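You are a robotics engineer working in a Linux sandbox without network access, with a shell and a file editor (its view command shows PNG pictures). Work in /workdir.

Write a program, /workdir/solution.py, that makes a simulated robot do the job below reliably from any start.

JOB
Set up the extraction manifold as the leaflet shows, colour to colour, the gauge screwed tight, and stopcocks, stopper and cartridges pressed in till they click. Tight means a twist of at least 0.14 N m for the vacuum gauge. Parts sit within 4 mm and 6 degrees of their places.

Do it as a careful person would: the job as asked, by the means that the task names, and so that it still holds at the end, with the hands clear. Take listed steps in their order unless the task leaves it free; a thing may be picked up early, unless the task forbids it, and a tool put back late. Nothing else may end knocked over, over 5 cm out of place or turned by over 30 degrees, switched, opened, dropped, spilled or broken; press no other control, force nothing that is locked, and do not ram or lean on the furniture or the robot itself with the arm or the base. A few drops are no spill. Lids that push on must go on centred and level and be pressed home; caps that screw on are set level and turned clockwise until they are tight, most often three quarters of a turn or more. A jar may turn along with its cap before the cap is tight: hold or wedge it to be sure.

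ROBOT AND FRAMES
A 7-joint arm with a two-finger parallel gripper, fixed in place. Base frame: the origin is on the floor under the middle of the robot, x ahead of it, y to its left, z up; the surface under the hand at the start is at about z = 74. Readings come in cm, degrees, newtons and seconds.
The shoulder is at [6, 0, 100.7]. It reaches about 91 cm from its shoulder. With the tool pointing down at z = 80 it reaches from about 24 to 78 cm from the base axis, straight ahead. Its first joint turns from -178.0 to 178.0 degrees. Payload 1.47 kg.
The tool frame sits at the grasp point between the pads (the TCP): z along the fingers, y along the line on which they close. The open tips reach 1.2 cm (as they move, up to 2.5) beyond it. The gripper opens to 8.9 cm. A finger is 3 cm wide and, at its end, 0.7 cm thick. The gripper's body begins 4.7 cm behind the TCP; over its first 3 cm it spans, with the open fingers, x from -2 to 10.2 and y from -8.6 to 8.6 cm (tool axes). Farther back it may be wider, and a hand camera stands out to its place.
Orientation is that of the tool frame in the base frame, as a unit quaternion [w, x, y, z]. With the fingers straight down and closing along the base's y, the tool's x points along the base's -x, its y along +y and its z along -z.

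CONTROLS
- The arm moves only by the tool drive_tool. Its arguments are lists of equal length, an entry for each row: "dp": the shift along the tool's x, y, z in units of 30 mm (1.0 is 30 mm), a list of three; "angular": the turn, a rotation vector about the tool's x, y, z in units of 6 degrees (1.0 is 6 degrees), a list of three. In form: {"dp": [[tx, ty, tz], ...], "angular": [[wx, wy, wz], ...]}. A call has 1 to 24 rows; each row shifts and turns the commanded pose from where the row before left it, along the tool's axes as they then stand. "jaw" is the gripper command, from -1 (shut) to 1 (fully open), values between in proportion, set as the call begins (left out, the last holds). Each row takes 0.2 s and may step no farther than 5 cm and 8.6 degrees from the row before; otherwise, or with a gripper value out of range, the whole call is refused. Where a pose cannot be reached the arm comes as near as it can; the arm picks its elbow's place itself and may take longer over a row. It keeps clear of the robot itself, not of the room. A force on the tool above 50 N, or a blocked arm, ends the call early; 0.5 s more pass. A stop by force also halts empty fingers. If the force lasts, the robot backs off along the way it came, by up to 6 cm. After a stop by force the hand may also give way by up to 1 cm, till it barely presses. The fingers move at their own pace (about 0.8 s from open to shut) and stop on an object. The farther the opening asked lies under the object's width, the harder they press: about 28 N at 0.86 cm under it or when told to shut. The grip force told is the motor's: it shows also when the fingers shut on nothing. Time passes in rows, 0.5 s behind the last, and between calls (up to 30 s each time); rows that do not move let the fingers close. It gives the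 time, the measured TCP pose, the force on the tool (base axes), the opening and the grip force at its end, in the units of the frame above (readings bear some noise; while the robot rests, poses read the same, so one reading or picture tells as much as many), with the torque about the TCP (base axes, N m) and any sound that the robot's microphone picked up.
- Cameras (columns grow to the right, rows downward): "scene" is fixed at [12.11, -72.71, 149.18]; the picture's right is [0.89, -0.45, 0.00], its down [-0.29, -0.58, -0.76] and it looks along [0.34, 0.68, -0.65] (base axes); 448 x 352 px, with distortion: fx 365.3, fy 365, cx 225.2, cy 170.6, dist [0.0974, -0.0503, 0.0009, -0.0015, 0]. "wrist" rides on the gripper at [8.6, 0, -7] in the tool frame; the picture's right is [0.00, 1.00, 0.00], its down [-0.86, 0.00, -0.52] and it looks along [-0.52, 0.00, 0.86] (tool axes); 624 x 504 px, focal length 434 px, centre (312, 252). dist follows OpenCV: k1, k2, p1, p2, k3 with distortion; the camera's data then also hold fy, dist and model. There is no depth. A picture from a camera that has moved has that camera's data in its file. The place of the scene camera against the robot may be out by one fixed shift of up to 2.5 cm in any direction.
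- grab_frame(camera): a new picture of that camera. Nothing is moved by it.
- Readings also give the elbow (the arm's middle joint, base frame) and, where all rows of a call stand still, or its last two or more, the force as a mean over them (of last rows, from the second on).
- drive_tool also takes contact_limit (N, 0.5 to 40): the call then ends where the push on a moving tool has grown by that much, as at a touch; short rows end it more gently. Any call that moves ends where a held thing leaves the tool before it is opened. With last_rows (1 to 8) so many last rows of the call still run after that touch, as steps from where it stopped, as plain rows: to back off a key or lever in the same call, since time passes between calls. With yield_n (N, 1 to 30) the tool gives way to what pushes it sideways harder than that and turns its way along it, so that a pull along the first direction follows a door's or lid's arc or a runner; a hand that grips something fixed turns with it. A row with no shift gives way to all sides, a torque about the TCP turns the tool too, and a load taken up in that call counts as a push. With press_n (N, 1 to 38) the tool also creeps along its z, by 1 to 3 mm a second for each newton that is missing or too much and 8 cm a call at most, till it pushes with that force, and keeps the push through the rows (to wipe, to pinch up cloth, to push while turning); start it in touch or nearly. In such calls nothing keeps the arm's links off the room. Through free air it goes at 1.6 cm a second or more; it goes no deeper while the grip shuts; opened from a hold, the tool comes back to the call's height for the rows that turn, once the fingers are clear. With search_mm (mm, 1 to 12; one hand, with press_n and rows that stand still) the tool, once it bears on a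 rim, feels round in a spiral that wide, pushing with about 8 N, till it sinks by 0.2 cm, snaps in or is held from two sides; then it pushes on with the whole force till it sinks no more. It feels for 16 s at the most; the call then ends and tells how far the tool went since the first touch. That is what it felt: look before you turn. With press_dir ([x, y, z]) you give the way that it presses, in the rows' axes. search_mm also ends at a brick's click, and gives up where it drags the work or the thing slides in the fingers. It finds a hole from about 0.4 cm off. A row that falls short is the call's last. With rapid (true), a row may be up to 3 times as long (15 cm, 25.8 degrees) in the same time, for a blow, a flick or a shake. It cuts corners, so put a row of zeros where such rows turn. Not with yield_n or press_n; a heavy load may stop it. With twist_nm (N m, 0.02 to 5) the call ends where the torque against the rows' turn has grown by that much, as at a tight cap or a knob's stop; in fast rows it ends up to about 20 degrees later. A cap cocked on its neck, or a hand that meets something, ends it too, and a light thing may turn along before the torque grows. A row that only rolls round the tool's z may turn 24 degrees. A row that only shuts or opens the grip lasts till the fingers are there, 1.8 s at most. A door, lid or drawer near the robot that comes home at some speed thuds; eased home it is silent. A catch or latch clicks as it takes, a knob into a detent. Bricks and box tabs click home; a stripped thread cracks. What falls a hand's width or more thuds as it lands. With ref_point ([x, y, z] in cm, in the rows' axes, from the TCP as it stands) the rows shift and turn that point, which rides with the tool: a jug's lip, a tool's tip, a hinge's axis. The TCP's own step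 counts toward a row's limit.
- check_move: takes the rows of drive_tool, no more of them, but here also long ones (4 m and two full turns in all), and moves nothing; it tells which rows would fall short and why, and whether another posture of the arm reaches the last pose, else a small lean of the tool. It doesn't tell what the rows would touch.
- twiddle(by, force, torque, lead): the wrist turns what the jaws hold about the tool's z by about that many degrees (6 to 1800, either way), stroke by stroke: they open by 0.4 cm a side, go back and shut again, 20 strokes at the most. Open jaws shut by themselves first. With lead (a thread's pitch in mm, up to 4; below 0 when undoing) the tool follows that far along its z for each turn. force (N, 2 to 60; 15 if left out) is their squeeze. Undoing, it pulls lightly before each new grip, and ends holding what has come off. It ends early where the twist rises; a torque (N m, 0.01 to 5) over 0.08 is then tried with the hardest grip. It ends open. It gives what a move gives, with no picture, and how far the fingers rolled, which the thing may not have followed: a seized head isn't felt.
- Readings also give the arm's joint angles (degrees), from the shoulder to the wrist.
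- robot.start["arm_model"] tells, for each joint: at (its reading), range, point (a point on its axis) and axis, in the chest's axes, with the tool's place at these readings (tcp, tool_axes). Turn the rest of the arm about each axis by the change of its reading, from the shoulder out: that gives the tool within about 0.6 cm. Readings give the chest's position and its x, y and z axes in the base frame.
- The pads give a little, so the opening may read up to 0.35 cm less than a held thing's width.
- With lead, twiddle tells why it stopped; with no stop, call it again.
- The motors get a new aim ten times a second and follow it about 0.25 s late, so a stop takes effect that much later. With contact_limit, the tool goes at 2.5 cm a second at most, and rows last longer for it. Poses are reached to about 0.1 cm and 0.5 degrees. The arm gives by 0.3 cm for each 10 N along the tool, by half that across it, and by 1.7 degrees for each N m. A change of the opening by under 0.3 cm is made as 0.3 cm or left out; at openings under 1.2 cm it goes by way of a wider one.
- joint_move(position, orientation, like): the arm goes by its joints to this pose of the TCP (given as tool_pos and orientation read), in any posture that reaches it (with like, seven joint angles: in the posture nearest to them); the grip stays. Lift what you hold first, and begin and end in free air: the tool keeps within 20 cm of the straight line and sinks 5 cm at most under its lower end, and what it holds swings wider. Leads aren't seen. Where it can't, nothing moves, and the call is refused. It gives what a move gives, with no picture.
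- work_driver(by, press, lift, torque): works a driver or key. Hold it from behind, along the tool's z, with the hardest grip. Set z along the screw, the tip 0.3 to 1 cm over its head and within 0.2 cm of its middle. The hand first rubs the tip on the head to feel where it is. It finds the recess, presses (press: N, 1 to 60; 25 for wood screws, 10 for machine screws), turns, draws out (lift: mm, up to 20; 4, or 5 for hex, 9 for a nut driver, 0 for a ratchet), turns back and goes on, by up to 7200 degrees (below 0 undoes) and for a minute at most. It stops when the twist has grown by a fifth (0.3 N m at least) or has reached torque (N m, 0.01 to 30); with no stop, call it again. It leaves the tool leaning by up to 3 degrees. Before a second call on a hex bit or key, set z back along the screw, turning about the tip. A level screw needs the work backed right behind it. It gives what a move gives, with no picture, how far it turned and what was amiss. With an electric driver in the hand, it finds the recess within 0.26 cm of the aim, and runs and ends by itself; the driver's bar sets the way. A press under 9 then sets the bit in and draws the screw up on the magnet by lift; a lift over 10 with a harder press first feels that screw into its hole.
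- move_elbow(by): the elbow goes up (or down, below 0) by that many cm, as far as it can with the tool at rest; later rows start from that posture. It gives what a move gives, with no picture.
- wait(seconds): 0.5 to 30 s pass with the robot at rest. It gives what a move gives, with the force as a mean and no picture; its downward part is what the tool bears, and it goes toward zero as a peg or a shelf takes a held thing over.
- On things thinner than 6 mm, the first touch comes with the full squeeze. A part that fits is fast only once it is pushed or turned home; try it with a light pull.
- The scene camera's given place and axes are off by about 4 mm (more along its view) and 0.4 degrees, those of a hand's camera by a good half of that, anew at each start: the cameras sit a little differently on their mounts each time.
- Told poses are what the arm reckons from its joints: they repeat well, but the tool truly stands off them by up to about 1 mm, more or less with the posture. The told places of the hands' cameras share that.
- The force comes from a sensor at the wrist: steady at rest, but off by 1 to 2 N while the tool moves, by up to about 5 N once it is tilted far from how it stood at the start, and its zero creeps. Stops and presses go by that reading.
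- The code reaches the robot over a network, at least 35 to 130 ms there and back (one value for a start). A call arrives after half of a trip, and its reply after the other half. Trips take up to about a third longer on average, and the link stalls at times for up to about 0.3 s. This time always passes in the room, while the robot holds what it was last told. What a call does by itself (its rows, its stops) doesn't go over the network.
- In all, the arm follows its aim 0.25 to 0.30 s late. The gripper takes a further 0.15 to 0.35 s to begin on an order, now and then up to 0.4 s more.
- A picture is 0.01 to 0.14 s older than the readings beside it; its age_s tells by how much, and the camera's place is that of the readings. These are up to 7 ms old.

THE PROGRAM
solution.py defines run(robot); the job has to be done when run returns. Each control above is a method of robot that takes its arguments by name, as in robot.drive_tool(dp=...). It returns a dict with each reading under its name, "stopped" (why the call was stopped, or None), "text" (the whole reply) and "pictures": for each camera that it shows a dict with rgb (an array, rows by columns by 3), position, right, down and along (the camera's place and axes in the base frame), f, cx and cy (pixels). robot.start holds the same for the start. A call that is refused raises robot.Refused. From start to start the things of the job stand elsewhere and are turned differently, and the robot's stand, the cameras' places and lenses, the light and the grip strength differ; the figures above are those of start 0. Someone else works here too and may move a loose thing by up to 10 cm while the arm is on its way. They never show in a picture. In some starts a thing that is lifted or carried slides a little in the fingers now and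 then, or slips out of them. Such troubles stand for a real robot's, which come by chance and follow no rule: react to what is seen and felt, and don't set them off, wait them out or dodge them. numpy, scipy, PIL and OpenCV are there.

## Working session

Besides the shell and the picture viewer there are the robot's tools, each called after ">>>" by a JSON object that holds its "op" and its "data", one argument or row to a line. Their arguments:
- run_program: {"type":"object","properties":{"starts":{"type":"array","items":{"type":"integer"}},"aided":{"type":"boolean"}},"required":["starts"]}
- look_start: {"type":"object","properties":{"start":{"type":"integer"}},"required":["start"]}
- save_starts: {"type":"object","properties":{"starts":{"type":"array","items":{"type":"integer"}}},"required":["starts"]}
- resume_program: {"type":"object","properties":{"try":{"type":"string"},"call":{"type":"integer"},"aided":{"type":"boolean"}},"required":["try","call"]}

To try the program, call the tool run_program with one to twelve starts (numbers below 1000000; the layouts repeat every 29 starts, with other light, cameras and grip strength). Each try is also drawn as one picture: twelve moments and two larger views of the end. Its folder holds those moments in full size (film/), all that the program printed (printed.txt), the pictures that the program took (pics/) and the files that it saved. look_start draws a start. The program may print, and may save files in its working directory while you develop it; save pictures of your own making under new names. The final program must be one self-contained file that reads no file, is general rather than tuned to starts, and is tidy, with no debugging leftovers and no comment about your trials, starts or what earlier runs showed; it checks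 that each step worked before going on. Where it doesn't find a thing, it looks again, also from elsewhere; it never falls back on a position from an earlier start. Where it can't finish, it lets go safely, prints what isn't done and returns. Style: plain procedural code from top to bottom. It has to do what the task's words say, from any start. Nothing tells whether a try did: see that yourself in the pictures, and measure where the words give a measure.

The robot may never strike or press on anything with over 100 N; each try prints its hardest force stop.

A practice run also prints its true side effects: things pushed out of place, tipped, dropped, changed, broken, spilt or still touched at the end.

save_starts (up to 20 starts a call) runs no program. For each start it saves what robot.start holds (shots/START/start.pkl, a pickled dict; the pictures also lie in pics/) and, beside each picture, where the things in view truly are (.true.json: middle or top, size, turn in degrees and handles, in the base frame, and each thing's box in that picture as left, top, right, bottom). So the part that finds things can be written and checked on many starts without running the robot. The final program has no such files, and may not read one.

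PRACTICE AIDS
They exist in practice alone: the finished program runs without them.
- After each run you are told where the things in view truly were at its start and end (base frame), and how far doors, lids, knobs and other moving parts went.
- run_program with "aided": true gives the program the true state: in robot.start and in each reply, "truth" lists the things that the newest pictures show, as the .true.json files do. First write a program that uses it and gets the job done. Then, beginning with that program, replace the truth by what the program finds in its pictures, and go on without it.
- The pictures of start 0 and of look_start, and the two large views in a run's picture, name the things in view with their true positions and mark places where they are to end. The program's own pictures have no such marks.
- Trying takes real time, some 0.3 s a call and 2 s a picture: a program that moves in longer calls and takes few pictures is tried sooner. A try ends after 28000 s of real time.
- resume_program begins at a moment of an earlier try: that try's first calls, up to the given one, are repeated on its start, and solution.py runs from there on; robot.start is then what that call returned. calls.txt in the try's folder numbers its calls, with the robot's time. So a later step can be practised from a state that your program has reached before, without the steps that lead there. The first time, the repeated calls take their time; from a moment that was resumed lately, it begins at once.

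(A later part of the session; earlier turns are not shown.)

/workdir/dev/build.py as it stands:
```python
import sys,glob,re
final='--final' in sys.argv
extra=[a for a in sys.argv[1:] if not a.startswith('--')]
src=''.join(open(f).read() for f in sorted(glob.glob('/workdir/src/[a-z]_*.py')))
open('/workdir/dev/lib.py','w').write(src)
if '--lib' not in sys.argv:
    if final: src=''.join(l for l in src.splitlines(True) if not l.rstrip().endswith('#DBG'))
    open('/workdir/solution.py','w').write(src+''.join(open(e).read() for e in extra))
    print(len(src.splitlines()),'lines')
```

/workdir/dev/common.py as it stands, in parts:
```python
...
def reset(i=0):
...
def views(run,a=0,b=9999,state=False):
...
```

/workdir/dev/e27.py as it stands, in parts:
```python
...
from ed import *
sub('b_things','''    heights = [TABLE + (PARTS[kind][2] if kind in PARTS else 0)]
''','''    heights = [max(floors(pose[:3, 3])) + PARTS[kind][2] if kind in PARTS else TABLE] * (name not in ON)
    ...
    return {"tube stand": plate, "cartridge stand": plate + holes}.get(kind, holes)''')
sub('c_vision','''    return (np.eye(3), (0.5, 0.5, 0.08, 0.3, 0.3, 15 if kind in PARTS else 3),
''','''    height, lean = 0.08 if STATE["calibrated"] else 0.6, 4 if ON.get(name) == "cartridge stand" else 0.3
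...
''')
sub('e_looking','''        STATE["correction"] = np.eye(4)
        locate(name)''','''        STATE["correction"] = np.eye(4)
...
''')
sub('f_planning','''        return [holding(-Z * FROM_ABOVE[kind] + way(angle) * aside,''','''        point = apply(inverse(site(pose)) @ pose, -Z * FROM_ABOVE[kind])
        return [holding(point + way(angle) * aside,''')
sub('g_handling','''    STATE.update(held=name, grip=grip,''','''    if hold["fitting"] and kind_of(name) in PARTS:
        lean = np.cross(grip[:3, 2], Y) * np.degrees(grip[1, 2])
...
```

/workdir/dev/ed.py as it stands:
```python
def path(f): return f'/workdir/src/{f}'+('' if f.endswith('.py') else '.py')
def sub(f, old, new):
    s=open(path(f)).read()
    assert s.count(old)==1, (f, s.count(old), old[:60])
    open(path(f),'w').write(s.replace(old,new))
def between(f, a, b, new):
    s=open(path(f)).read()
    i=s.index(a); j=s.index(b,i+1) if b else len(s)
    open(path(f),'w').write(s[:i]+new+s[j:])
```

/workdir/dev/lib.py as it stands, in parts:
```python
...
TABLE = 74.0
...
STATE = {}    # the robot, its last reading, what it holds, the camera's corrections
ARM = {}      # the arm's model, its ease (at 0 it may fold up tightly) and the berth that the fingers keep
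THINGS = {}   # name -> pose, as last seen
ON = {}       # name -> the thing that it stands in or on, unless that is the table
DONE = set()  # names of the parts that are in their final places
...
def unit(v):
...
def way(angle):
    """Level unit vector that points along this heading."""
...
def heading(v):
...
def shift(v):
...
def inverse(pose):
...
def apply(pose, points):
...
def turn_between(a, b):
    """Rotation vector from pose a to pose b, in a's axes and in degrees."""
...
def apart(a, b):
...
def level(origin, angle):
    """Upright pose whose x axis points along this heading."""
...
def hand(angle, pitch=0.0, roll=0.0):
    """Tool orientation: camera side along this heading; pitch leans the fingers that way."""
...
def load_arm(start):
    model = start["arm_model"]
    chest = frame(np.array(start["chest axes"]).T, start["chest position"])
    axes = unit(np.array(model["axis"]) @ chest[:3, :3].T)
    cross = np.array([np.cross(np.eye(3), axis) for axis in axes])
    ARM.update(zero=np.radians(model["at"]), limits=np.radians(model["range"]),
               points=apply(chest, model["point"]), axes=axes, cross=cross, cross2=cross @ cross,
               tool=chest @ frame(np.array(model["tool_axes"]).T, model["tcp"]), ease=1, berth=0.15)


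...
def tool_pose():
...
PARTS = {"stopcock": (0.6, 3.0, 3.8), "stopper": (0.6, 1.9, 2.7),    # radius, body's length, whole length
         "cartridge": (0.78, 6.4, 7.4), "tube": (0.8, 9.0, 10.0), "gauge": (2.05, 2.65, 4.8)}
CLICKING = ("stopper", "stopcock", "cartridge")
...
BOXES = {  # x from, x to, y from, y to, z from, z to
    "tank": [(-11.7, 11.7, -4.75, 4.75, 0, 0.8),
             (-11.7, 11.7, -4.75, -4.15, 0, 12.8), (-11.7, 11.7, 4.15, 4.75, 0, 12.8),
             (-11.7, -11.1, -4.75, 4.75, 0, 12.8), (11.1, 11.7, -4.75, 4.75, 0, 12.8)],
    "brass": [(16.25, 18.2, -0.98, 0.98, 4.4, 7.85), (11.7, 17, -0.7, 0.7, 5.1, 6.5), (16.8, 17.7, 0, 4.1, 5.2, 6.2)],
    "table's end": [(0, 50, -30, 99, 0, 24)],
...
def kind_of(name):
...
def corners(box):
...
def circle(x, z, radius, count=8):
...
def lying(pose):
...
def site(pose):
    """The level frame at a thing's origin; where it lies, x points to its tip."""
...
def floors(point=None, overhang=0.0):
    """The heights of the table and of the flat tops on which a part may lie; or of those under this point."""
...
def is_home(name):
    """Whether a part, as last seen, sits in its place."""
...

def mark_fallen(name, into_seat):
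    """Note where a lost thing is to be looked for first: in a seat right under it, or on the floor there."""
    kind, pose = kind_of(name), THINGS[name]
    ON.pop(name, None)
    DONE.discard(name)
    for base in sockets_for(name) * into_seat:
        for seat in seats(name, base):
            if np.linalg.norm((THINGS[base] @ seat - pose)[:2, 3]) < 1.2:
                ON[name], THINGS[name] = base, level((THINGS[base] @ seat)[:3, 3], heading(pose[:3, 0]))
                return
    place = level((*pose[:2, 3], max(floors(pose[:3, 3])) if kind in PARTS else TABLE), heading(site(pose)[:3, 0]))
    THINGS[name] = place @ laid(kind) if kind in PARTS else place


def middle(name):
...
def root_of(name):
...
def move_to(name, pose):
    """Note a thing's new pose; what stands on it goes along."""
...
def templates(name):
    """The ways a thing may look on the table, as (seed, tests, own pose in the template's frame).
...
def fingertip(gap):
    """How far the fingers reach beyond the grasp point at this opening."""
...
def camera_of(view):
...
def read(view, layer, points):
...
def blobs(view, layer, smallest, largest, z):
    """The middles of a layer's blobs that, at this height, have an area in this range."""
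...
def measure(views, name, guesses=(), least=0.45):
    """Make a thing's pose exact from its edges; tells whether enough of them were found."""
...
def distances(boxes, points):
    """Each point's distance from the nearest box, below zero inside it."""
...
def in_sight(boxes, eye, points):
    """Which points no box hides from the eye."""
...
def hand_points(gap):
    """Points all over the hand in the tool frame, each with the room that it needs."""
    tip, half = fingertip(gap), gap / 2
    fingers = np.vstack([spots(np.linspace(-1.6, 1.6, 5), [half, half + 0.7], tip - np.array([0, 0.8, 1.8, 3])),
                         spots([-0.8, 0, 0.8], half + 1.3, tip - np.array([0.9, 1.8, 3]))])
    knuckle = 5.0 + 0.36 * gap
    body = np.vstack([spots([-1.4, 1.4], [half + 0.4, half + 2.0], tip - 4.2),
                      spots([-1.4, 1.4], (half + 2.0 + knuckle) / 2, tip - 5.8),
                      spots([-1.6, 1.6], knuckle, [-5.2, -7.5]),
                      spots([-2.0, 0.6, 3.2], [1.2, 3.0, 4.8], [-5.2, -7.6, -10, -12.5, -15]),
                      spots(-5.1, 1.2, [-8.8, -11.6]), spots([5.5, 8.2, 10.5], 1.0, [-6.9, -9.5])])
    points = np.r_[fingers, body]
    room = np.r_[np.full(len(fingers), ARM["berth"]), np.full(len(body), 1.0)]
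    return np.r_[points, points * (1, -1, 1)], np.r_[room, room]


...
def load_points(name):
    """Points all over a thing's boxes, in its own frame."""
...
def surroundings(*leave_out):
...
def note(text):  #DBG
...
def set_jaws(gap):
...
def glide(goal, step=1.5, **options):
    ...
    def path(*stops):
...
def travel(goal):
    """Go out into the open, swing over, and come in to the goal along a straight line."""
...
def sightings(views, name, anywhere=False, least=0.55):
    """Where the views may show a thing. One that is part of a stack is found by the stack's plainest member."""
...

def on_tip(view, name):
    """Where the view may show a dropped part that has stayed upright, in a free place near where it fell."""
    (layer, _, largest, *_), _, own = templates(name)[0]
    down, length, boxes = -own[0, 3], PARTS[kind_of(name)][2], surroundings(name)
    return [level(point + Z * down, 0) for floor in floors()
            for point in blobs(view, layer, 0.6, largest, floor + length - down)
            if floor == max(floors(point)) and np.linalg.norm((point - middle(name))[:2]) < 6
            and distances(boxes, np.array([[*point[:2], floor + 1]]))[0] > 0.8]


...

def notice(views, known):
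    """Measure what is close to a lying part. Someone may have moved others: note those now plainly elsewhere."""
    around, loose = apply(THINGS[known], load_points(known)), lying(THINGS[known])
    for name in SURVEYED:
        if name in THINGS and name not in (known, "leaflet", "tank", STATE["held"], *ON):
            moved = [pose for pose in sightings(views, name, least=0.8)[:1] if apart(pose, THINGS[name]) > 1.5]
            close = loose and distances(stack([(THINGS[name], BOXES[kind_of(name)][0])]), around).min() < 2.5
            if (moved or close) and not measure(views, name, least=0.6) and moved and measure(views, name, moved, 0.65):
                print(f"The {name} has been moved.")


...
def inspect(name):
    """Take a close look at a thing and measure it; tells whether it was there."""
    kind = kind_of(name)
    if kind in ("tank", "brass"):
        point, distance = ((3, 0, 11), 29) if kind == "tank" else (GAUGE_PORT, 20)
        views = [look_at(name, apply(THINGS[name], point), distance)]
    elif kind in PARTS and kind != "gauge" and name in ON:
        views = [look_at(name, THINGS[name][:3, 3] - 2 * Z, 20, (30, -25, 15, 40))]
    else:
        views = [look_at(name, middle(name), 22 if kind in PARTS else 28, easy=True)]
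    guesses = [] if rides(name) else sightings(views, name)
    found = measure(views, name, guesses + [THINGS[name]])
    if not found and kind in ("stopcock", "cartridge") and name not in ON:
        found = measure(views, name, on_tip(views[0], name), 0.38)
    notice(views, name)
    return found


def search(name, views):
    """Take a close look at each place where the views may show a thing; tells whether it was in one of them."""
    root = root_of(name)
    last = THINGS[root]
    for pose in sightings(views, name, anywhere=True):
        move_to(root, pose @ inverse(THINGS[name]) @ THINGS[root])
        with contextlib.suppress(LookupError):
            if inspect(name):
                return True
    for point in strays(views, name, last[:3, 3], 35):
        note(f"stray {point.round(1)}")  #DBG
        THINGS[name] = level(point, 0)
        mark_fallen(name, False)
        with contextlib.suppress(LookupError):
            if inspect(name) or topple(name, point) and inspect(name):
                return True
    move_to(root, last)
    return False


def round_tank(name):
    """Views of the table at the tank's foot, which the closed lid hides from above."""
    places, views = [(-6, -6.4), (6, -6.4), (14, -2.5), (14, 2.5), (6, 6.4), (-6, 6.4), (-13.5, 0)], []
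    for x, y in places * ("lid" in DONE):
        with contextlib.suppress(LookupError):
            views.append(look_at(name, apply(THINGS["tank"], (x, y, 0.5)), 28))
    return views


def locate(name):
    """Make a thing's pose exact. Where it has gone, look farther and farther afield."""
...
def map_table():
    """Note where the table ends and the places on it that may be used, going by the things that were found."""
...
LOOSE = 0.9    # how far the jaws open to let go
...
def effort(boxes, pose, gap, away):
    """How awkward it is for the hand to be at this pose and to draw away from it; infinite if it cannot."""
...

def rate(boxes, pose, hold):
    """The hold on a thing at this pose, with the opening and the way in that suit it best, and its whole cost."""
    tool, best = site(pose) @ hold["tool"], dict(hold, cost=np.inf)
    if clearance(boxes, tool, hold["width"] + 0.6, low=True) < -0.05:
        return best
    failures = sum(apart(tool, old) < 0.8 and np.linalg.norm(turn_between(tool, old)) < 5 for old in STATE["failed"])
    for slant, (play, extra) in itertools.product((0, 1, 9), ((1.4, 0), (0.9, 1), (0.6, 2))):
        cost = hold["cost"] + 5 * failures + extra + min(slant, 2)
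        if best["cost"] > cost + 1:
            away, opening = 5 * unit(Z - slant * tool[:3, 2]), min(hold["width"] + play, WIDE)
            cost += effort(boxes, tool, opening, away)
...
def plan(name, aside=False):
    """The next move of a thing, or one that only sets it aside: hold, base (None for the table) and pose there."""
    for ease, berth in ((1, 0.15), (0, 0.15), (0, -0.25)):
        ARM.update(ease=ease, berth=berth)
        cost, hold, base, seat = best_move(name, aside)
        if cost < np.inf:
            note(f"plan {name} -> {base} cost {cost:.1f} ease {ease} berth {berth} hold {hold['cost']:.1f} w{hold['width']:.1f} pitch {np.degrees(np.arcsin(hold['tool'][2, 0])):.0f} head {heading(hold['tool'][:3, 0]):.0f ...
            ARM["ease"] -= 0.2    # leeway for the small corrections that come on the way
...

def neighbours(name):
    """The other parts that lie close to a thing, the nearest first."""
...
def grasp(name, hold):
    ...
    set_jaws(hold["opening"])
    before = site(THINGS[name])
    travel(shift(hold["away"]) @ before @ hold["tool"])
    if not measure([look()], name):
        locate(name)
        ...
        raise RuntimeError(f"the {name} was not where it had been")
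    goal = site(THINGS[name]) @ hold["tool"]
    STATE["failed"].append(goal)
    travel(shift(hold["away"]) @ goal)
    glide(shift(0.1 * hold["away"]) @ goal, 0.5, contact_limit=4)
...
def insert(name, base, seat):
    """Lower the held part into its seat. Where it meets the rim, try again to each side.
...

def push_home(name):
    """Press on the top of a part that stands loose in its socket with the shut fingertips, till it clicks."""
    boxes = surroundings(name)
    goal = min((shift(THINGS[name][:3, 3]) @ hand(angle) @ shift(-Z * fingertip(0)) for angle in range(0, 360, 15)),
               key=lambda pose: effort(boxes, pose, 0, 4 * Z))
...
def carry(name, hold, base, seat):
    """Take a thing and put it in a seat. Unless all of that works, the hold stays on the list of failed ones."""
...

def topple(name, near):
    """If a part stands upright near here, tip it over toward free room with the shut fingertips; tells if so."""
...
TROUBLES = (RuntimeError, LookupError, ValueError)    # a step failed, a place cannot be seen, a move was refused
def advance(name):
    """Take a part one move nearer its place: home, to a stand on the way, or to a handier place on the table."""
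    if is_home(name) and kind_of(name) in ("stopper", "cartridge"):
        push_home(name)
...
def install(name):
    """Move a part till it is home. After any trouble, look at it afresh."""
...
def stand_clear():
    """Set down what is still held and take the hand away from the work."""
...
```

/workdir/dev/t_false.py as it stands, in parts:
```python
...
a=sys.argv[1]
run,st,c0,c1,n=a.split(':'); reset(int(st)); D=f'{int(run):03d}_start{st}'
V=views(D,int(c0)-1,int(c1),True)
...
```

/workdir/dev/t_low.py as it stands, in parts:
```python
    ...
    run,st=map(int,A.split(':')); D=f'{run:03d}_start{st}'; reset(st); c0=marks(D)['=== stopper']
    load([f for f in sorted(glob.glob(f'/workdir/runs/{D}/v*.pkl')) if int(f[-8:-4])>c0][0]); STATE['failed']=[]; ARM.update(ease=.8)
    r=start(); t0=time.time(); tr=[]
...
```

View /workdir/v/a.png

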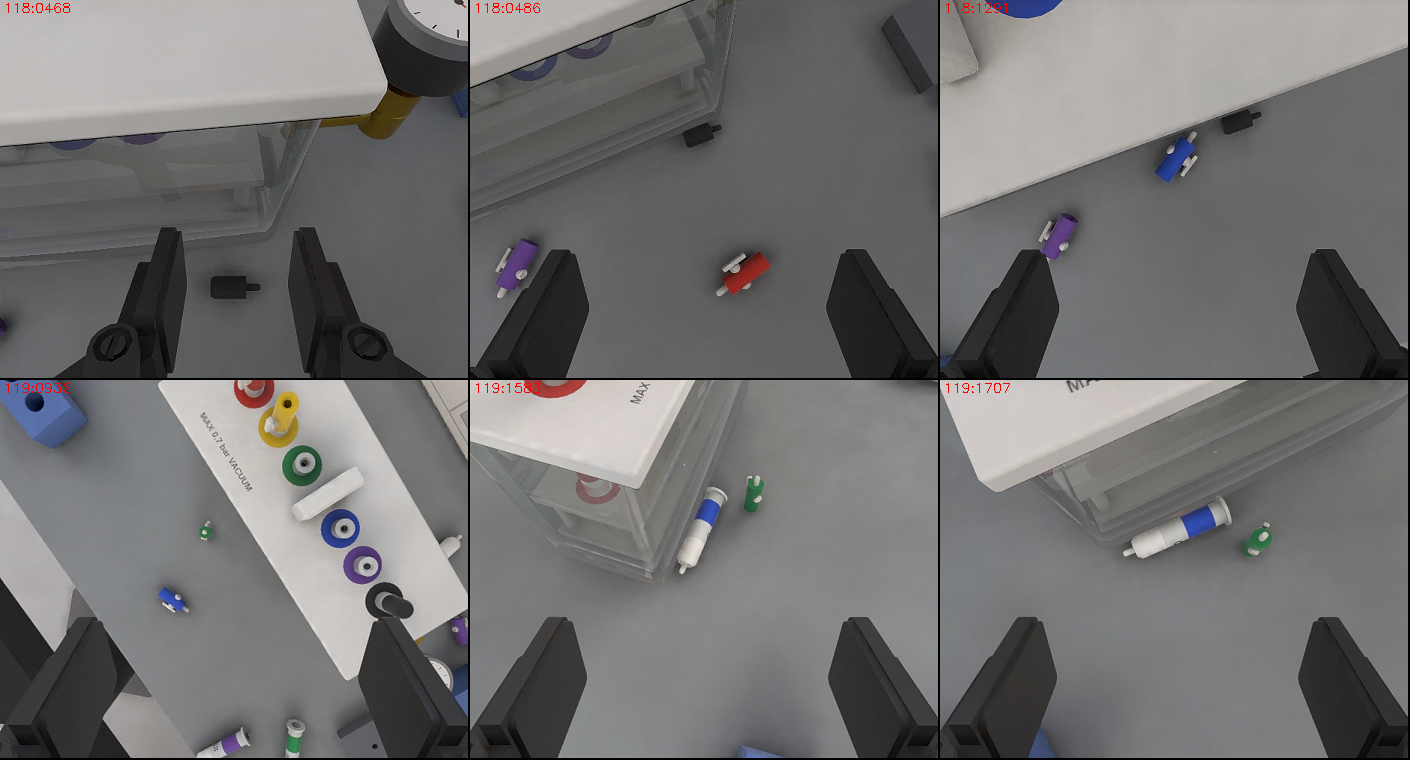

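```bash
cd /workdir/dev; python - <<'E'
import glob,re,collections
R=collections.defaultdict(lambda:[0,0]); ex=[]
for f in sorted(glob.glob('/workdir/runs/02[4-9]_start*/log.txt')+glob.glob('/workdir/runs/03[0-3]_start*/log.txt')):
    L=open(f).read().splitlines()
    for i,l in enumerate(L):
        m=re.search(r'plan (.*) -> (.*) cost (\S+) ease (\S+) berth (\S+) hold (\S+) w(\S+) pitch (\S+)',l)
        if not m or m[1].split()[-1] not in('stopper','stopcock','cartridge'): continue
        bad=None
        for k in L[i+1:]:
            if ' plan ' in k or '===' in k or 'FORCED' in k: break
            if 'TROUBLE' in k:
                bad=k.split(': ',1)[1]; break
        b=bad and any(w in bad for w in ('met something','true hold'))
        key=(m[1].split()[-1],m[5],min(int(float(m[6])//2*2),12))
        R[key][0]+=1; R[key][1]+=bool(b)
        if float(m[6])>7 and '031' not in f and '033' not in f: ex.append((f[14:27],m[1],m[2],m[4],m[5],m[6],m[7],m[8],bad))
for k in sorted(R): print(k,R[k])
for e in ex: print(e)
E
```

```text
('cartridge', '-0.25', 6) [1, 1]
('cartridge', '-0.25', 8) [5, 4]
('cartridge', '-0.25', 10) [1, 0]
('cartridge', '0.15', 0) [287, 1]
('cartridge', '0.15', 2) [143, 4]
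('cartridge', '0.15', 4) [91, 0]
('cartridge', '0.15', 6) [43, 1]
('cartridge', '0.15', 8) [10, 1]
('cartridge', '0.15', 12) [1, 0]
('stopcock', '-0.25', 6) [1, 1]
('stopcock', '-0.25', 8) [2, 1]
('stopcock', '-0.25', 10) [1, 1]
('stopcock', '-0.25', 12) [11, 11]
('stopcock', '0.15', 0) [766, 2]
('stopcock', '0.15', 2) [242, 3]
('stopcock', '0.15', 4) [84, 1]
('stopcock', '0.15', 6) [27, 2]
('stopcock', '0.15', 8) [16, 0]
('stopcock', '0.15', 10) [6, 0]
('stopcock', '0.15', 12) [8, 0]
('stopper', '-0.25', 8) [1, 0]
('stopper', '-0.25', 10) [8, 8]
('stopper', '0.15', 0) [81, 0]
('stopper', '0.15', 2) [65, 1]
('stopper', '0.15', 4) [18, 1]
('stopper', '0.15', 6) [5, 0]
('stopper', '0.15', 8) [4, 1]
('stopper', '0.15', 12) [1, 0]
('024_start11/l', 'stopper', 'None', '1', '0.15', '7.9', '2.7', '-35', None)
('024_start11/l', 'green stopcock', 'None', '1', '0.15', '9.6', '4.2', '-20', None)
('024_start11/l', 'red cartridge', 'None', '1', '0.15', '9.4', '5.4', '20', 'the red cartridge slipped out of the fingers')
('024_start11/l', 'blue cartridge', 'blue stopcock', '1', '0.15', '9.6', '1.6', '45', 'the hand met something on its way in')
('024_start30/l', 'yellow stopcock', 'None', '0', '0.15', '9.1', '3.8', '-27', 'the yellow stopcock slipped out of the fingers')
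('024_start30/l', 'yellow stopcock', 'None', '1', '0.15', '11.9', '4.2', '-27', None)
('024_start30/l', 'purple cartridge', 'None', '1', '0.15', '7.7', '5.4', '0', None)
('024_start31/l', 'blue cartridge', 'blue stopcock', '1', '0.15', '7.5', '1.6', '45', None)
('024_start35/l', 'red stopcock', 'None', '0', '0.15', '12.6', '3.7', '55', None)
('024_start36/l', 'yellow stopcock', 'None', '1', '0.15', '15.3', '4.1', '-20', None)
('024_start38/l', 'stopper', 'None', '1', '0.15', '8.6', '1.2', '-35', None)
('024_start38/l', 'red cartridge', 'None', '0', '-0.25', '7.4', '1.6', '-10', 'the fingers met something beside the red cartridge')
('024_start38/l', 'red cartridge', 'None', '0', '-0.25', '8.3', '1.6', '-10', 'the fingers met something beside the red cartridge')
('024_start38/l', 'red cartridge', 'None', '0', '-0.25', '8.9', '1.6', '10', 'the fingers met something beside the red cartridge')
('024_start38/l', 'red cartridge', 'None', '0', '-0.25', '9.2', '1.6', '-10', 'the fingers met something beside the red cartridge')
('024_start38/l', 'red cartridge', 'None', '0', '-0.25', '9.8', '1.6', '10', 'the fingers met something beside the red cartridge')
('024_start38/l', 'red cartridge', 'None', '0', '-0.25', '10.3', '7.6', '-27', None)
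('025_start16/l', 'blue stopcock', 'None', '1', '0.15', '8.5', '3.8', '-35', None)
('025_start18/l', 'blue stopcock', 'None', '1', '0.15', '12.5', '3.7', '0', None)
('025_start21/l', 'green stopcock', 'None', '1', '0.15', '8.6', '4.2', '0', None)
('026_start17/l', 'red stopcock', 'None', '1', '0.15', '7.1', '3.8', '-27', None)
('026_start20/l', 'green cartridge', 'None', '1', '0.15', '7.8', '1.6', '40', None)
('027_start19/l', 'red cartridge', 'None', '1', '0.15', '14.9', '3.6', '55', None)
('027_start22/l', 'green stopcock', 'None', '1', '0.15', '8.5', '3.8', '-10', None)
('027_start23/l', 'red stopcock', 'None', '1', '0.15', '7.6', '3.8', '10', None)
('027_start24/l', 'red stopcock', 'None', '1', '0.15', '8.2', '3.8', '-20', None)
('027_start24/l', 'yellow stopcock', 'None', '1', '0.15', '7.1', '2.0', '-27', None)
('027_start25/l', 'blue cartridge', 'None', '1', '0.15', '9.3', '2.5', '0', None)
('028_start116/', 'blue cartridge', 'None', '1', '0.15', '9.0', '7.4', '-27', None)
('028_start117/', 'yellow stopcock', 'None', '0', '0.15', '9.0', '3.8', '-27', None)
('028_start122/', 'yellow cartridge', 'yellow stopcock', '1', '0.15', '7.3', '1.6', '45', None)
('028_start123/', 'yellow stopcock', 'None', '1', '0.15', '15.5', '4.1', '-20', None)
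('028_start124/', 'blue cartridge', 'None', '1', '0.15', '8.3', '7.4', '55', None)
('028_start124/', 'purple cartridge', 'None', '1', '0.15', '7.2', '2.5', '0', None)
('028_start125/', 'stopper', 'None', '1', '0.15', '9.4', '2.7', '-10', None)
('028_start125/', 'red cartridge', 'None', '0', '-0.25', '9.8', '7.6', '-27', 'the red cartridge slipped out of the fingers')
('028_start126/', 'stopper', 'None', '0', '-0.25', '9.6', '1.9', '-10', 'the stopper was not where it had been')
('028_start127/', 'green stopcock', 'None', '1', '0.15', '9.1', '4.2', '-20', None)
('028_start127/', 'yellow cartridge', 'yellow stopcock', '1', '0.15', '7.4', '1.6', '45', None)
('030_start129/', 'blue stopcock', 'None', '1', '0.15', '10.3', '4.3', '0', None)
('030_start131/', 'red cartridge', 'red stopcock', '1', '0.15', '7.4', '1.6', '45', None)
('030_start132/', 'blue stopcock', 'None', '1', '0.15', '8.0', '3.8', '-35', None)
('030_start133/', 'red stopcock', 'None', '1', '0.15', '7.9', '3.8', '-20', None)
('030_start134/', 'blue stopcock', 'None', '1', '0.15', '11.7', '3.7', '0', None)
('030_start135/', 'green stopcock', 'None', '1', '0.15', '8.2', '4.2', '0', None)
('030_start136/', 'green cartridge', 'None', '1', '0.15', '7.6', '1.6', '40', None)
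('030_start137/', 'green stopcock', 'None', '1', '0.15', '8.0', '4.2', '0', None)
('030_start138/', 'green stopcock', 'None', '1', '0.15', '9.4', '3.8', '-10', None)
('030_start139/', 'red stopcock', 'None', '1', '0.15', '7.6', '3.8', '10', None)
```

```bash
cd /workdir; cp -r src src_033; python - <<'E'
import sys; sys.path.insert(0,'dev')
from ed import *
between('e_looking','def on_tip(view, name):','def notice(','''def on_end(views, name, near, reach):
    """Where the views may show a dropped part that has stayed upright in a free place, the nearest first."""
    (layer, _, largest, *_), _, own = templates(name)[0]
    down, boxes, found, dark = -own[0, 3], surroundings(name), [], name == "stopper"    # holes and shade look like it
    for view, floor in itertools.product(views, [TABLE] if dark else floors()):
        for point in blobs(view, layer, 0.6, largest, floor + PARTS[kind_of(name)][2] - down):
            ground = np.nan_to_num(read(view, "plain", (point + circle(0, 0, 2.2, 16))[None]))
            if (floor == max(floors(point)) and np.linalg.norm((point - near)[:2]) < reach
                    and distances(boxes, np.array([[*point[:2], floor + 1]]))[0] > 0.8 and ground.mean() >= 0.8 * dark
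                    and in_sight(boxes, camera_of(view)[:3, 3], [point]).all()
                    and all(np.linalg.norm(point - other) > 1.5 for other in found)):
                found.append(point)
    return [level(point + Z * down, 0) for point in sorted(found, key=lambda point: np.linalg.norm(point - near))[:3]]


def is_stray(name):
    """Whether a thing is one of the small parts that may roll about, and sits in no socket."""
    return kind_of(name) in CLICKING and name not in ON


''')
sub('e_looking','''    if not found and kind in ("stopcock", "cartridge") and name not in ON:
        found = measure(views, name, on_tip(views[0], name), 0.38)
''','''    if not found and is_stray(name):
        found = measure(views, name, on_end(views, name, middle(name), 6), 0.38)
''')
between('e_looking','def search(name, views):','def round_tank','''def search(name, views):
    """Take a close look at each place where the views may show a thing; tells whether it was in one of them."""
    root = root_of(name)
    last = THINGS[root]
    upright = on_end(views, name, last[:3, 3], 30) if is_stray(name) else []
    for pose in sightings(views, name, anywhere=True) + upright:
        move_to(root, pose @ inverse(THINGS[name]) @ THINGS[root])
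        with contextlib.suppress(LookupError):
            if inspect(name):
                return True
    move_to(root, last)
    return False


''')
between('g_handling','def topple(name, near):',None,'''def nudge(name):
    """Push a part on the table toward free room with the shut fingertips; one that stands upright tips over."""
    start, push = best_push(name)
    back = shift(4 * unit(Z - start[:3, 2]))
    STATE["failed"].append(start)
    set_jaws(0)
    travel(back @ start)
    if glide(start, 0.5, contact_limit=3) and glide(shift(push) @ start, 0.5, contact_limit=3):
        THINGS[name] = shift(push) @ THINGS[name]
        mark_fallen(name, False)
    glide(back @ tool_pose(), 0.6, contact_limit=12)


def make_room(name):
    """Set aside a part that lies in the way of the hand, or else push this one clear."""
    for other in neighbours(name):
        locate(other)
        move = plan(other, aside=True)
        if move:
            return carry(other, *move)
    return nudge(name)
''')
sub('f_planning','''def rate(boxes, pose, hold):''','''def failures(tool):
    """How often something has gone wrong with the tool at about this pose."""
    return sum(apart(tool, old) < 0.8 and np.linalg.norm(turn_between(tool, old)) < 5 for old in STATE["failed"])


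def rate(boxes, pose, hold):''')
sub('f_planning','''    failures = sum(apart(tool, old) < 0.8 and np.linalg.norm(turn_between(tool, old)) < 5 for old in STATE["failed"])
''','')
sub('f_planning','5 * failures + extra','5 * failures(tool) + extra')
sub('f_planning','''    for ease, berth in ((1, 0.15), (0, 0.15), (0, -0.25)):
        ARM.update(ease=ease, berth=berth)
''','''    for ease in (1, 0):
        ARM["ease"] = ease
''')
sub('f_planning',' berth {berth}','')
sub('a_base',', ease=1, berth=0.15)',', ease=1)')
sub('a_base',"# the arm's model, its ease (at 0 it may fold up tightly) and the berth that the fingers keep","# the arm's model and its ease (at 0 it may fold up tightly)")
sub('c_vision','ARM["berth"]','0.15')
sub('f_planning','''def neighbours(name):''','''def best_push(name):
    """The best way to push a part on the table toward free room: the tool's pose at the start, and the shift."""
    boxes, load, centre = surroundings(name), apply(THINGS[name], load_points(name)), middle(name)
    height, tips = TABLE + 0.15 if lying(THINGS[name]) else centre[2], hand_points(0)[0] - Z * fingertip(0)
    pushes, best = [], (np.inf, None, None)
    for angle, length in itertools.product(heading(THINGS["tank"][:3, 0]) + np.arange(0, 360, 15), (3, 6, 10, 14, 18)):
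        rooms = [distances(boxes, load + way(angle) * gone).min() for gone in range(length + 1)]
        outlying = np.linalg.norm(STATE["spots"] - centre - way(angle) * length, axis=1).min()
        if on_table(name) and min(rooms) > min(rooms[0], 0) - 0.2:
            pushes.append((length / 4 + outlying / 2 + 3 * max(0, 4 - rooms[-1]), angle, way(angle) * length))
    leans = [(0, 0), (25, 0), (45, 0), (-25, 0), (0, 30), (0, -30), (0, 45), (0, -45)]
    for (first, angle, push), spin, lean, aside in itertools.product(
            sorted(pushes, key=lambda one: one[0]), (90, 270, 0, 180), leans, (0, 0.3, -0.3, 0.6, -0.6)):
        cost, orientation = first + (spin % 180 == 0) + np.abs(lean).sum() / 30 + 4 * abs(aside), hand(angle + spin, *lean)
        if cost < best[0]:
            place = apply(level(centre, angle), (((load - centre) @ way(angle)).min() - 2.3, aside, 0))
            start = shift((*place[:2], height - apply(orientation, tips)[:, 2].min())) @ orientation @ shift(-Z * fingertip(0))
            cost += 5 * failures(start)
            for share in (0, 1, 0.3, 0.6):
                if cost < best[0]:
                    cost += effort(boxes, shift(push * share) @ start, 0, 4 * unit(Z - start[:3, 2])) / 2
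            best = min(best, (cost, start, push), key=lambda one: one[0])
    note(f"push {name} cost {best[0]:.1f} {best[2].round(1) if best[0] < 99 else ''} {best[1][:3].round(2).tolist() if best[0] < 99 else ''}")  #DBG
    if best[0] == np.inf:
        raise RuntimeError(f"there is no way to take the {name}")
    return best[1:]


def neighbours(name):''')
sub('e_looking','''def is_stray(name):
    """Whether a thing is one of the small parts that may roll about, and sits in no socket."""
    return kind_of(name) in CLICKING and name not in ON


''','')
sub('b_things','''def mark_fallen(''','''def is_stray(name):
    """Whether a thing is one of the small parts that roll about, and sits in no socket."""
    return kind_of(name) in CLICKING and name not in ON


def on_table(name):
    """Whether a small part rests on the table itself."""
    return is_stray(name) and apply(THINGS[name], load_points(name))[:, 2].min() < TABLE + 0.8


def mark_fallen(''')
sub('h_steps','''        push_home(name)
    elif not''','''        push_home(name)
    elif on_table(name) and not lying(THINGS[name]):    # it may be upside down
        nudge(name)
    elif not''')
sub('g_handling','''    before = site(THINGS[name])
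    travel(shift(hold["away"]) @ before @ hold["tool"])''','''    before = site(THINGS[name])
    STATE["failed"].append(before @ hold["tool"])
    travel(shift(hold["away"]) @ before @ hold["tool"])''')
sub('g_handling','''    goal = site(THINGS[name]) @ hold["tool"]
    STATE["failed"].append(goal)
''','''    goal = STATE["failed"][-1] = site(THINGS[name]) @ hold["tool"]
''')
E
cat > dev/t_push.py <<'E'
from common import *
import lib
for a in sys.argv[1:]:
    run,st,c,n=a.split(':'); n=n.replace('_sc',' stopcock').replace('_ct',' cartridge'); reset(int(st)); D=f'{int(run):03d}_start{st}'
    f=[g for g in sorted(glob.glob(f'/workdir/runs/{D}/v*.pkl')) if int(g[-8:-4])<=int(c)][-1]
    v=load(f); 
    if 'spots' not in STATE: map_table()
    measure([v],n,sightings([v],n)+[THINGS[n]]) if lying(THINGS[n]) else measure([v],n,on_end([v],n,middle(n),6),0.38)
    t=time.time(); mv=plan(n); t1=time.time()
    loc=inverse(THINGS['tank'])
    print(a,'at',apply(loc,middle(n)).round(1),'lying',lying(THINGS[n]),'plan',mv and round(mv[0]['cost'],1),f'{t1-t:.0f}s','nb',neighbours(n),end=' ')
    try:
        s,p=best_push(n); s=loc@s
        print(STATE['log'][-1].split('cost')[1][:5],'start',s[:3,3].round(1),'x',s[:3,0].round(2),'z',s[:3,2].round(2),'push',(loc[:3,:3]@p).round(1),f'{time.time()-t1:.0f}s')
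    except RuntimeError as e: print(e,f'{time.time()-t1:.0f}s')
E
cd dev; grep -h "berth -0.25" /workdir/runs/0[23]*/log.txt -H | awk '{print $1,$4,$5}' | sed 's/.workdir.runs.//; s/.log.txt//' | awk -F'[: ]' '{k=$1 $3 $4; if(!(k in s)) print; s[k]=1}'
```

```text
021_start9:993 red cartridge
024_start38:920 red cartridge
028_start125:842 red cartridge
028_start126:543 stopper ->
031_start117:706 yellow stopcock
031_start123:1189 green stopcock
033_start118:486 stopper ->
033_start118:1336 blue stopcock
033_start120:816 green stopcock
```

```bash
cd /workdir/dev; python t_push.py 21:9:993:red_ct 24:38:920:red_ct 28:125:842:red_ct 28:126:543:stopper 31:117:706:yellow_sc 31:123:1189:green_sc 33:118:460:stopper 33:118:486:stopper 33:118:1336:blue_sc 33:120:816:green_sc 33:119:942:green_sc 33:119:1637:blue_ct 31:123:724:stopper; python t_multi.py 0.6 3 21:9:993 24:38:920 28:125:842 28:126:543 31:117:706 31:123:1189 33:120:816
```

```text
21:9:993:red_ct at [28.4 -0.5  1. ] lying True plan None 9s nb ['blue cartridge']  18.9 start [23.5 -0.5  2.8] x [-0. -1.  0.] z [-0.5  -0.   -0.87] push [3. 0. 0.] 16s
24:38:920:red_ct at [28.5 -0.4  1. ] lying True plan None 10s nb ['blue cartridge']  17.7 start [23.7  0.8  2.8] x [0.26 0.97 0.  ] z [-0.48  0.13 -0.87] push [ 2.9 -0.8  0. ] 17s
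28:125:842:red_ct at [28.5 -0.3  0.9] lying True plan 8.8 4s nb ['blue cartridge']  18.9 start [23.6 -0.3  2.7] x [-0. -1.  0.] z [-0.5   0.   -0.87] push [3. 0. 0.] 14s
28:126:543:stopper at [ 12.5 -12.7   0.6] lying True plan None 3s nb ['red cartridge'] there is no way to take the stopper 74s
31:117:706:yellow_sc at [6.5 7.5 0.6] lying True plan None 2s nb ['blue stopcock']  17.5 start [2.9 9.8 2.7] x [-0.97  0.26  0.  ] z [-0.13 -0.48 -0.87] push [ 2.9 -0.8  0. ] 10s
31:123:1189:green_sc at [15.3  1.6  0.6] lying True plan None 2s nb [] there is no way to take the green stopcock 14s
33:118:460:stopper at [ 9.  -7.1  0.6] lying True plan 9.5 8s nb []  10.0 start [ 5.3 -8.9  3. ] x [-0.    0.71  0.71] z [ 0.    0.71 -0.71] push [10. -0.  0.] 14s
33:118:486:stopper at [ 9.6 -5.4  0.6] lying True plan None 2s nb []  15.6 start [ 5.9 -7.5  2.4] x [ 1. -0.  0.] z [-0.    0.71 -0.71] push [10. -0.  0.] 11s
33:118:1336:blue_sc at [ 4.7 -6.1  0.6] lying True plan None 2s nb ['stopper']  14.3 start [ 0.4 -8.2  3. ] x [-0.    0.71  0.71] z [ 0.    0.71 -0.71] push [14.  0.  0.] 10s
33:120:816:green_sc at [-2.5  6.9  0.6] lying True plan None 2s nb []  14.3 start [1.8 7.9 3.1] x [ 0.    0.91 -0.42] z [ 0.   -0.42 -0.91] push [-3.  0.  0.] 11s
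33:119:942:green_sc at [-2.9 -8.8  1.9] lying False plan None 0s nb []  8.0  start [-2.3 -7.6  4.2] x [-0.87  0.5   0.  ] z [ 0.35  0.61 -0.71] push [-1.5 -2.6  0. ] 21s
33:119:1637:blue_ct at [-6.7 -5.6  0.9] lying True plan None 4s nb []  22.1 start [-12.1  -8.9   3. ] x [-0.18  0.68  0.71] z [-0.18  0.68 -0.71] push [2.9 0.8 0. ] 19s
31:123:724:stopper at [ 0.6 -7.1  1.3] lying False plan None 0s nb []  10.6 start [ 4.  -8.1  4.2] x [-0.18  0.68  0.71] z [-0.18  0.68 -0.71] push [-9.7 -2.6  0. ] 22s
```

View /workdir/v/a.png

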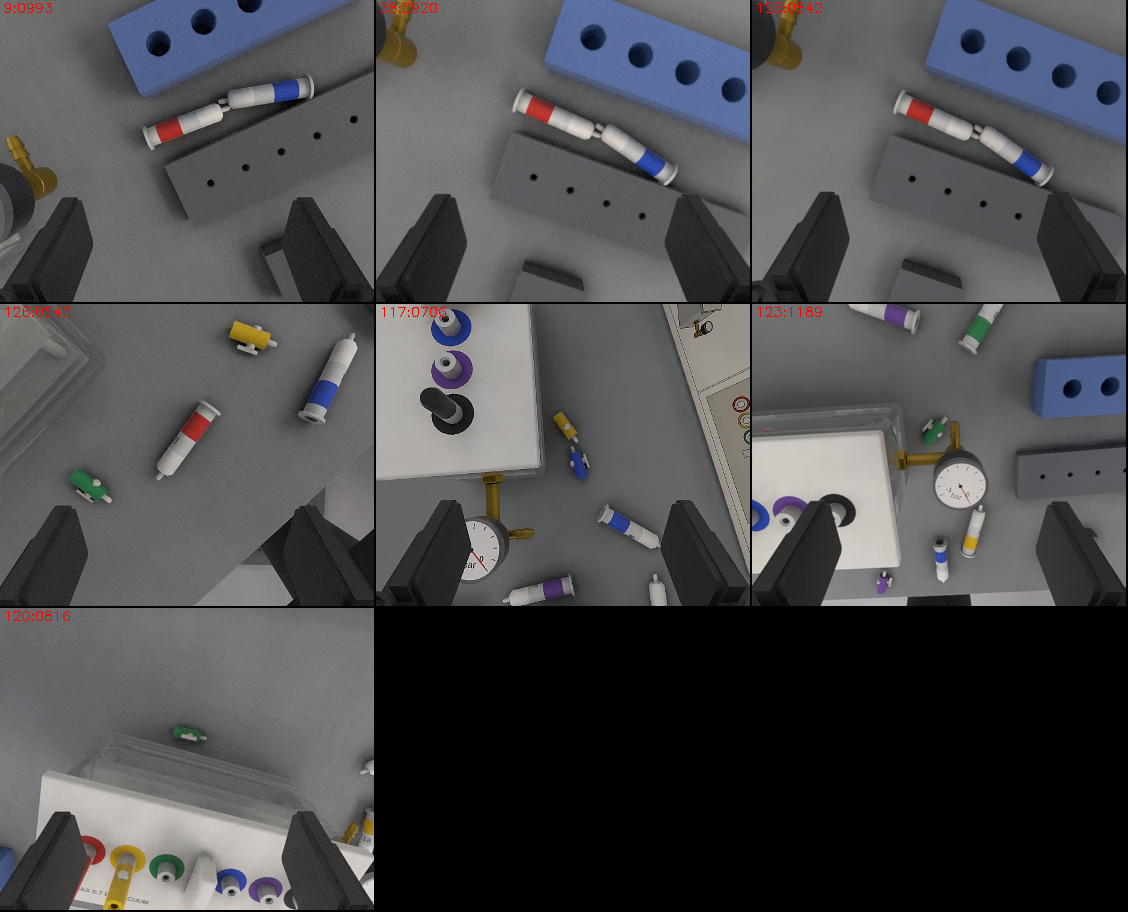

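```bash
cd /workdir; cp src_033/a_base.py src_033/c_vision.py src/; python - <<'E'
import sys; sys.path.insert(0,'dev')
from ed import *
sub('f_planning','''    for ease in (1, 0):
        ARM["ease"] = ease
''','''    for ease, berth in ((1, 0.15), (0, 0.15), (0, -0.25)):
        ARM.update(ease=ease, berth=berth)
''')
sub('f_planning',' ease {ease} hold',' ease {ease} berth {berth} hold')
between('f_planning','def best_push(name):','def neighbours','''def ways_clear(boxes, name):
    """The costs, headings and lengths of pushes that tip a standing part over or give a hemmed-in one more room."""
    load, found = apply(THINGS[name], load_points(name)), []
    for angle, length in itertools.product(heading(THINGS["tank"][:3, 0]) + np.arange(0, 360, 15), (3, 6, 10, 14, 18)):
        rooms = [min(distances(boxes, load + way(angle) * gone).min(), 4) for gone in range(length + 1)]
        outlying = np.linalg.norm(STATE["spots"] - middle(name) - way(angle) * length, axis=1).min()
        if min(rooms) > min(rooms[0], 0) - 0.2 and (rooms[-1] > rooms[0] + 1.2 or not lying(THINGS[name])):
            found.append((length / 4 + outlying / 2 + 3 * (4 - rooms[-1]), angle, length))
    return sorted(found)


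def best_push(name):
    """The best way to push a part with the shut fingertips: its cost, the tool's first pose and the shift."""
    ARM.update(ease=0, berth=0.15)
    boxes, centre, best = surroundings(name), middle(name), (np.inf, None, None)
    load, height = apply(THINGS[name], load_points(name)), TABLE + 0.15 if lying(THINGS[name]) else centre[2]
    leans = [(0, 0), (25, 0), (45, 0), (-25, 0), (0, 30), (0, -30), (0, 45), (0, -45)]
    for (cost, angle, length), spin, lean, aside in itertools.product(
            ways_clear(boxes, name)[:30], (90, 270, 0, 180), leans, (0, 0.3, -0.3, 0.6, -0.6)):
        behind = apply(level(centre, angle), (((load - centre) @ way(angle)).min() - 2.3, aside, 0))
        start = shift(behind) @ hand(angle + spin, *lean) @ shift(-Z * fingertip(0))
        start = shift(Z * (height - apply(start, hand_points(0)[0])[:, 2].min())) @ start
        cost += (spin % 180 == 0) + np.abs(lean).sum() / 30 + 4 * abs(aside) + 5 * failures(start)
        for share in (0, 1, 0.3, 0.6):
            if cost < best[0]:
                cost += effort(boxes, shift(way(angle) * length * share) @ start, 0, 4 * unit(Z - start[:3, 2])) / 2
        best = min(best, (cost, start, way(angle) * length), key=lambda one: one[0])
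    note(f"push {name} cost {best[0]:.1f} {best[2].round(1) if best[0] < 99 else ''} {best[1][:3].round(2).tolist() if best[0] < 99 else ''}")  #DBG
    return best


''')
between('g_handling','def nudge(name):',None,'''def nudge(name):
    """Push a part on the table toward free room with the shut fingertips; tells whether there was a way to."""
    cost, start, push = best_push(name) if on_table(name) else (np.inf, None, None)
    if cost < np.inf:
        back, ARM["ease"] = shift(4 * unit(Z - start[:3, 2])), -0.2
        STATE["failed"].append(start)
        set_jaws(0)
        travel(back @ start)
        if glide(start, 0.5, contact_limit=3) and glide(shift(push) @ start, 0.5, contact_limit=3):
            THINGS[name] = shift(push) @ THINGS[name]
            mark_fallen(name, False)
        glide(back @ tool_pose(), 0.6, contact_limit=12)
    return cost < np.inf


def make_room(name):
    """Set aside a part that lies in the way of the hand, or else push this one clear."""
    for other in neighbours(name):
        locate(other)
        move = plan(other, aside=True)
        if move:
            return carry(other, *move)
    if not nudge(name):
        raise RuntimeError(f"there is no way to take the {name}")
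''')
sub('h_steps','''    elif on_table(name) and not lying(THINGS[name]):    # it may be upside down
        nudge(name)
''','')
sub('h_steps','''    if is_home(name) and kind_of''','''    misses = sum(apart(old, THINGS[name]) < 6 for old in STATE["failed"])
    if (misses > 1 or not lying(THINGS[name])) and nudge(name):    # one that stands may be upside down: tip it over
        return False
    if is_home(name) and kind_of''')
s=open('dev/t_push.py').read()
s=s.replace("s,p=best_push(n); s=loc@s","c,s,p=best_push(n)\n        if s is None: raise RuntimeError('none')\n        s=loc@s")
open('dev/t_push.py','w').write(s)
E
cd dev;  python t_push.py 21:9:993:red_ct 28:125:842:red_ct 31:117:706:yellow_sc 31:123:1189:green_sc 33:118:460:stopper 33:118:486:stopper 33:118:1336:blue_sc 33:120:816:green_sc 33:119:942:green_sc 33:119:1637:blue_ct 31:123:724:stopper
```

```text
21:9:993:red_ct at [28.4 -0.5  1. ] lying True plan 10.0 20s nb ['blue cartridge'] none 6s
28:125:842:red_ct at [28.5 -0.3  0.9] lying True plan 8.8 5s nb ['blue cartridge'] none 5s
31:117:706:yellow_sc at [6.5 7.5 0.6] lying True plan 8.6 9s nb ['blue stopcock'] none 6s
31:123:1189:green_sc at [15.3  1.6  0.6] lying True plan 10.2 5s nb [] none 3s
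33:118:460:stopper at [ 9.  -7.1  0.6] lying True plan 9.5 9s nb []  10.0 start [ 5.3 -8.9  3. ] x [-0.    0.71  0.71] z [ 0.    0.71 -0.71] push [10. -0.  0.] 17s
33:118:486:stopper at [ 9.6 -5.4  0.6] lying True plan 11.3 10s nb []  15.6 start [ 5.9 -7.5  2.4] x [ 1. -0.  0.] z [-0.    0.71 -0.71] push [10. -0.  0.] 8s
33:118:1336:blue_sc at [ 4.7 -6.1  0.6] lying True plan 14.0 14s nb ['stopper']  14.3 start [ 0.4 -8.2  3. ] x [-0.    0.71  0.71] z [ 0.    0.71 -0.71] push [14.  0.  0.] 7s
33:120:816:green_sc at [-2.5  6.9  0.6] lying True plan 7.4 9s nb [] none 6s
33:119:942:green_sc at [-2.9 -8.8  1.9] lying False plan None 0s nb []  8.0  start [-2.3 -7.6  4.2] x [-0.87  0.5   0.  ] z [ 0.35  0.61 -0.71] push [-1.5 -2.6  0. ] 19s
33:119:1637:blue_ct at [-6.7 -5.6  0.9] lying True plan None 6s nb [] none 6s
31:123:724:stopper at [ 0.6 -7.1  1.3] lying False plan None 0s nb []  10.6 start [ 4.  -8.1  4.2] x [-0.18  0.68  0.71] z [-0.18  0.68 -0.71] push [-9.7 -2.6  0. ] 13s
```

```bash
cd /workdir/dev; cat > /tmp/body.py <<'E'
def to_wall(name, x, side, spin):
    global ways_clear, best_spot
    STATE["tried"] = []
    real_ways, real_spot = ways_clear, best_spot
    tank = THINGS["tank"]
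    def spot(name, grip, width, rest, next_hold):
        here = apply(rest, corners(BOXES[kind_of(name)][0]).mean(0)) * (1, 1, 0)
        boxes, best = surroundings(name), (np.inf, None)
        for dx, y, s in itertools.product((0, 3, -3), (11.5, 13, 15), (spin, spin + 180)):
            pose = level(apply(tank, (x + dx, side * y, 0)) * (1, 1, 0), heading(tank[:3, 0]) + s - heading(site(rest)[:3, 0])) @ shift(-here) @ rest
            if distances(boxes, apply(pose, load_points(name))).min() > 1.5:
                best = min(best, (y + effort(boxes, pose @ inverse(grip), width + LOOSE, 5 * Z), pose), key=lambda one: one[0])
        return best
    try:
        locate(name)
        best_spot = spot
        carry(name, *plan(name, aside=True))
        best_spot = real_spot
        gap = np.abs(apply(inverse(tank), apply(THINGS[name], load_points(name)))[:, 1]).min() - 4.75
        ways_clear = lambda boxes, name: [(0, heading(tank[:3, 0]) - 90 * side, gap + more) for more in (0.7, 0.3)][:2]
        print("pushed", name, nudge(name))
    finally:
        ways_clear, best_spot = real_ways, real_spot
    locate(name)
    print(name, "at", apply(inverse(tank), middle(name)).round(1))


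def body():
    DONE.add("lid")
    locate("tank")
    print("round", len(round_tank("stopper")), STATE["reading"]["t"])
    for name, x, side, spin in (("stopper", 0, -1, 0), ("red stopcock", -4, -1, 0), ("red cartridge", 2, -1, 0), ("yellow stopcock", 3, -1, 90), ("green stopcock", -3, 1, 0)):
        note(f"=== {name}")
        try:
            to_wall(name, x, side, spin)
        except Exception as trouble:
            print(name, "setup", repr(trouble))
        try:
            install(name)
        except TROUBLES as trouble:
            print(name, trouble)
    stand_clear()
    print(DONE)
E
python resume.py 30 128 368 /tmp/body.py
```

```text
2102 lines
/workdir/runs/030_start128/v0368.pkl
```

>>> {"op": "resume_program", "data": {
  "try": "030_start128",
  "call": 368
}}

```text
start 128: the program ran to its end; ended at 1829 s after 658 calls; force stops 0; side effects: none; picture: runs/034_start128/film.png
truly, at the start (base frame, cm): collection rack middle [9.1, 62.6, 79.6], turned -47.0 degrees; manifold lid middle [21.6, 77.8, 77.3], turned 58.0 degrees; red collection tube middle [6.0, 47.4, 79.5], turned -48.0 degrees; yellow collection tube middle [-0.8, 55.0, 79.5], turned -48.0 degrees; green collection tube middle [8.3, 44.9, 79.5], turned -48.0 degrees; blue collection tube middle [1.5, 52.5, 79.5], turned -48.0 degrees; purple collection tube middle [3.8, 49.9, 79.5], turned -48.0 degrees; red stopcock middle [42.7, 22.7, 74.5], turned -51.0 degrees; red extraction cartridge middle [35.0, 30.7, 74.9], turned -88.0 degrees; yellow stopcock middle [39.6, 14.8, 74.5], turned -125.0 degrees; yellow extraction cartridge middle [68.9, 3.4, 74.9], turned -69.0 degrees; green stopcock middle [40.8, 51.5, 74.5], turned -47.0 degrees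; green extraction cartridge middle [77.0, 39.9, 74.9], turned -88.0 degrees; blue stopcock middle [56.3, -2.8, 74.5], turned 25.0 degrees; blue extraction cartridge middle [27.7, 23.7, 74.9], turned -43.0 degrees; purple stopcock middle [65.3, 36.3, 74.5], turned 124.0 degrees
truly, at the end (base frame, cm): collection rack middle [34.9, 45.7, 80.4], turned -45.0 degrees; manifold lid middle [34.9, 45.6, 87.3], turned -45.0 degrees; red stopcock middle [28.8, 51.4, 90.1], turned -44.0 degrees; red extraction cartridge middle [28.9, 51.6, 94.9], turned -19.0 degrees; yellow stopcock middle [50.5, 21.5, 76.7], turned -64.0 degrees; yellow extraction cartridge middle [68.9, 3.4, 74.9], turned -69.0 degrees; green stopcock middle [33.0, 47.2, 90.1], turned -42.0 degrees; green extraction cartridge middle [77.0, 39.9, 74.9], turned -88.0 degrees; blue stopcock middle [56.3, -2.8, 74.5], turned 25.0 degrees; blue extraction cartridge middle [27.7, 23.7, 74.9], turned -43.0 degrees; purple stopcock middle [65.3, 36.3, 74.5], turned 124.0 degrees; purple extraction cartridge middle [56.9, 38.5, 74.9], turned -74.0 degrees; blanking stopper middle [40.9, 39.6, 89.6], turned 143.0 degrees; vacuum gauge middle [47.2, 33.4, 83.3], turned -80.0 degrees; vacuum tank middle [37.3, 43.3, 80.4], turned -45.0 degrees; collection tube stand middle [3.8, 49.9, 76.0], turned -48.0 degrees
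round 7 696.8
pushed stopper True
stopper at [-3.  -9.8  0.6]
pushed red stopcock True
red stopcock at [-6.9 -7.   0.6]
pushed red cartridge True
red cartridge at [-1.1 -7.6  0.9]
At the red cartridge: the red cartridge slipped out of the fingers.
The red cartridge has been moved.
pushed yellow stopcock True
yellow stopcock at [ 0.5 -9.5  0.6]
At the yellow stopcock: there is no way to take the yellow stopcock.
At the yellow stopcock: there is no way to take the yellow stopcock.
At the yellow stopcock: there is no way to take the yellow stopcock.
At the yellow stopcock: there is no way to take the yellow stopcock.
At the yellow stopcock: there is no way to take the yellow stopcock.
At the yellow stopcock: there is no way to take the yellow stopcock.
At the yellow stopcock: there is no way to take the yellow stopcock.
At the yellow stopcock: there is no way to take the yellow stopcock.
At the yellow stopcock: there is no way to take the yellow stopcock.
At the yellow stopcock: there is no way to take the yellow stopcock.
yellow stopcock the yellow stopcock could not be put in its place
pushed green stopcock False
green stopcock at [-0.1 12.8  0.6]
{'rack', 'red tube', 'yellow tube', 'blue tube', 'stopper', 'red cartridge', 'gauge', 'purple tube', 'green stopcock', 'green tube', 'red stopcock', 'lid'}
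```

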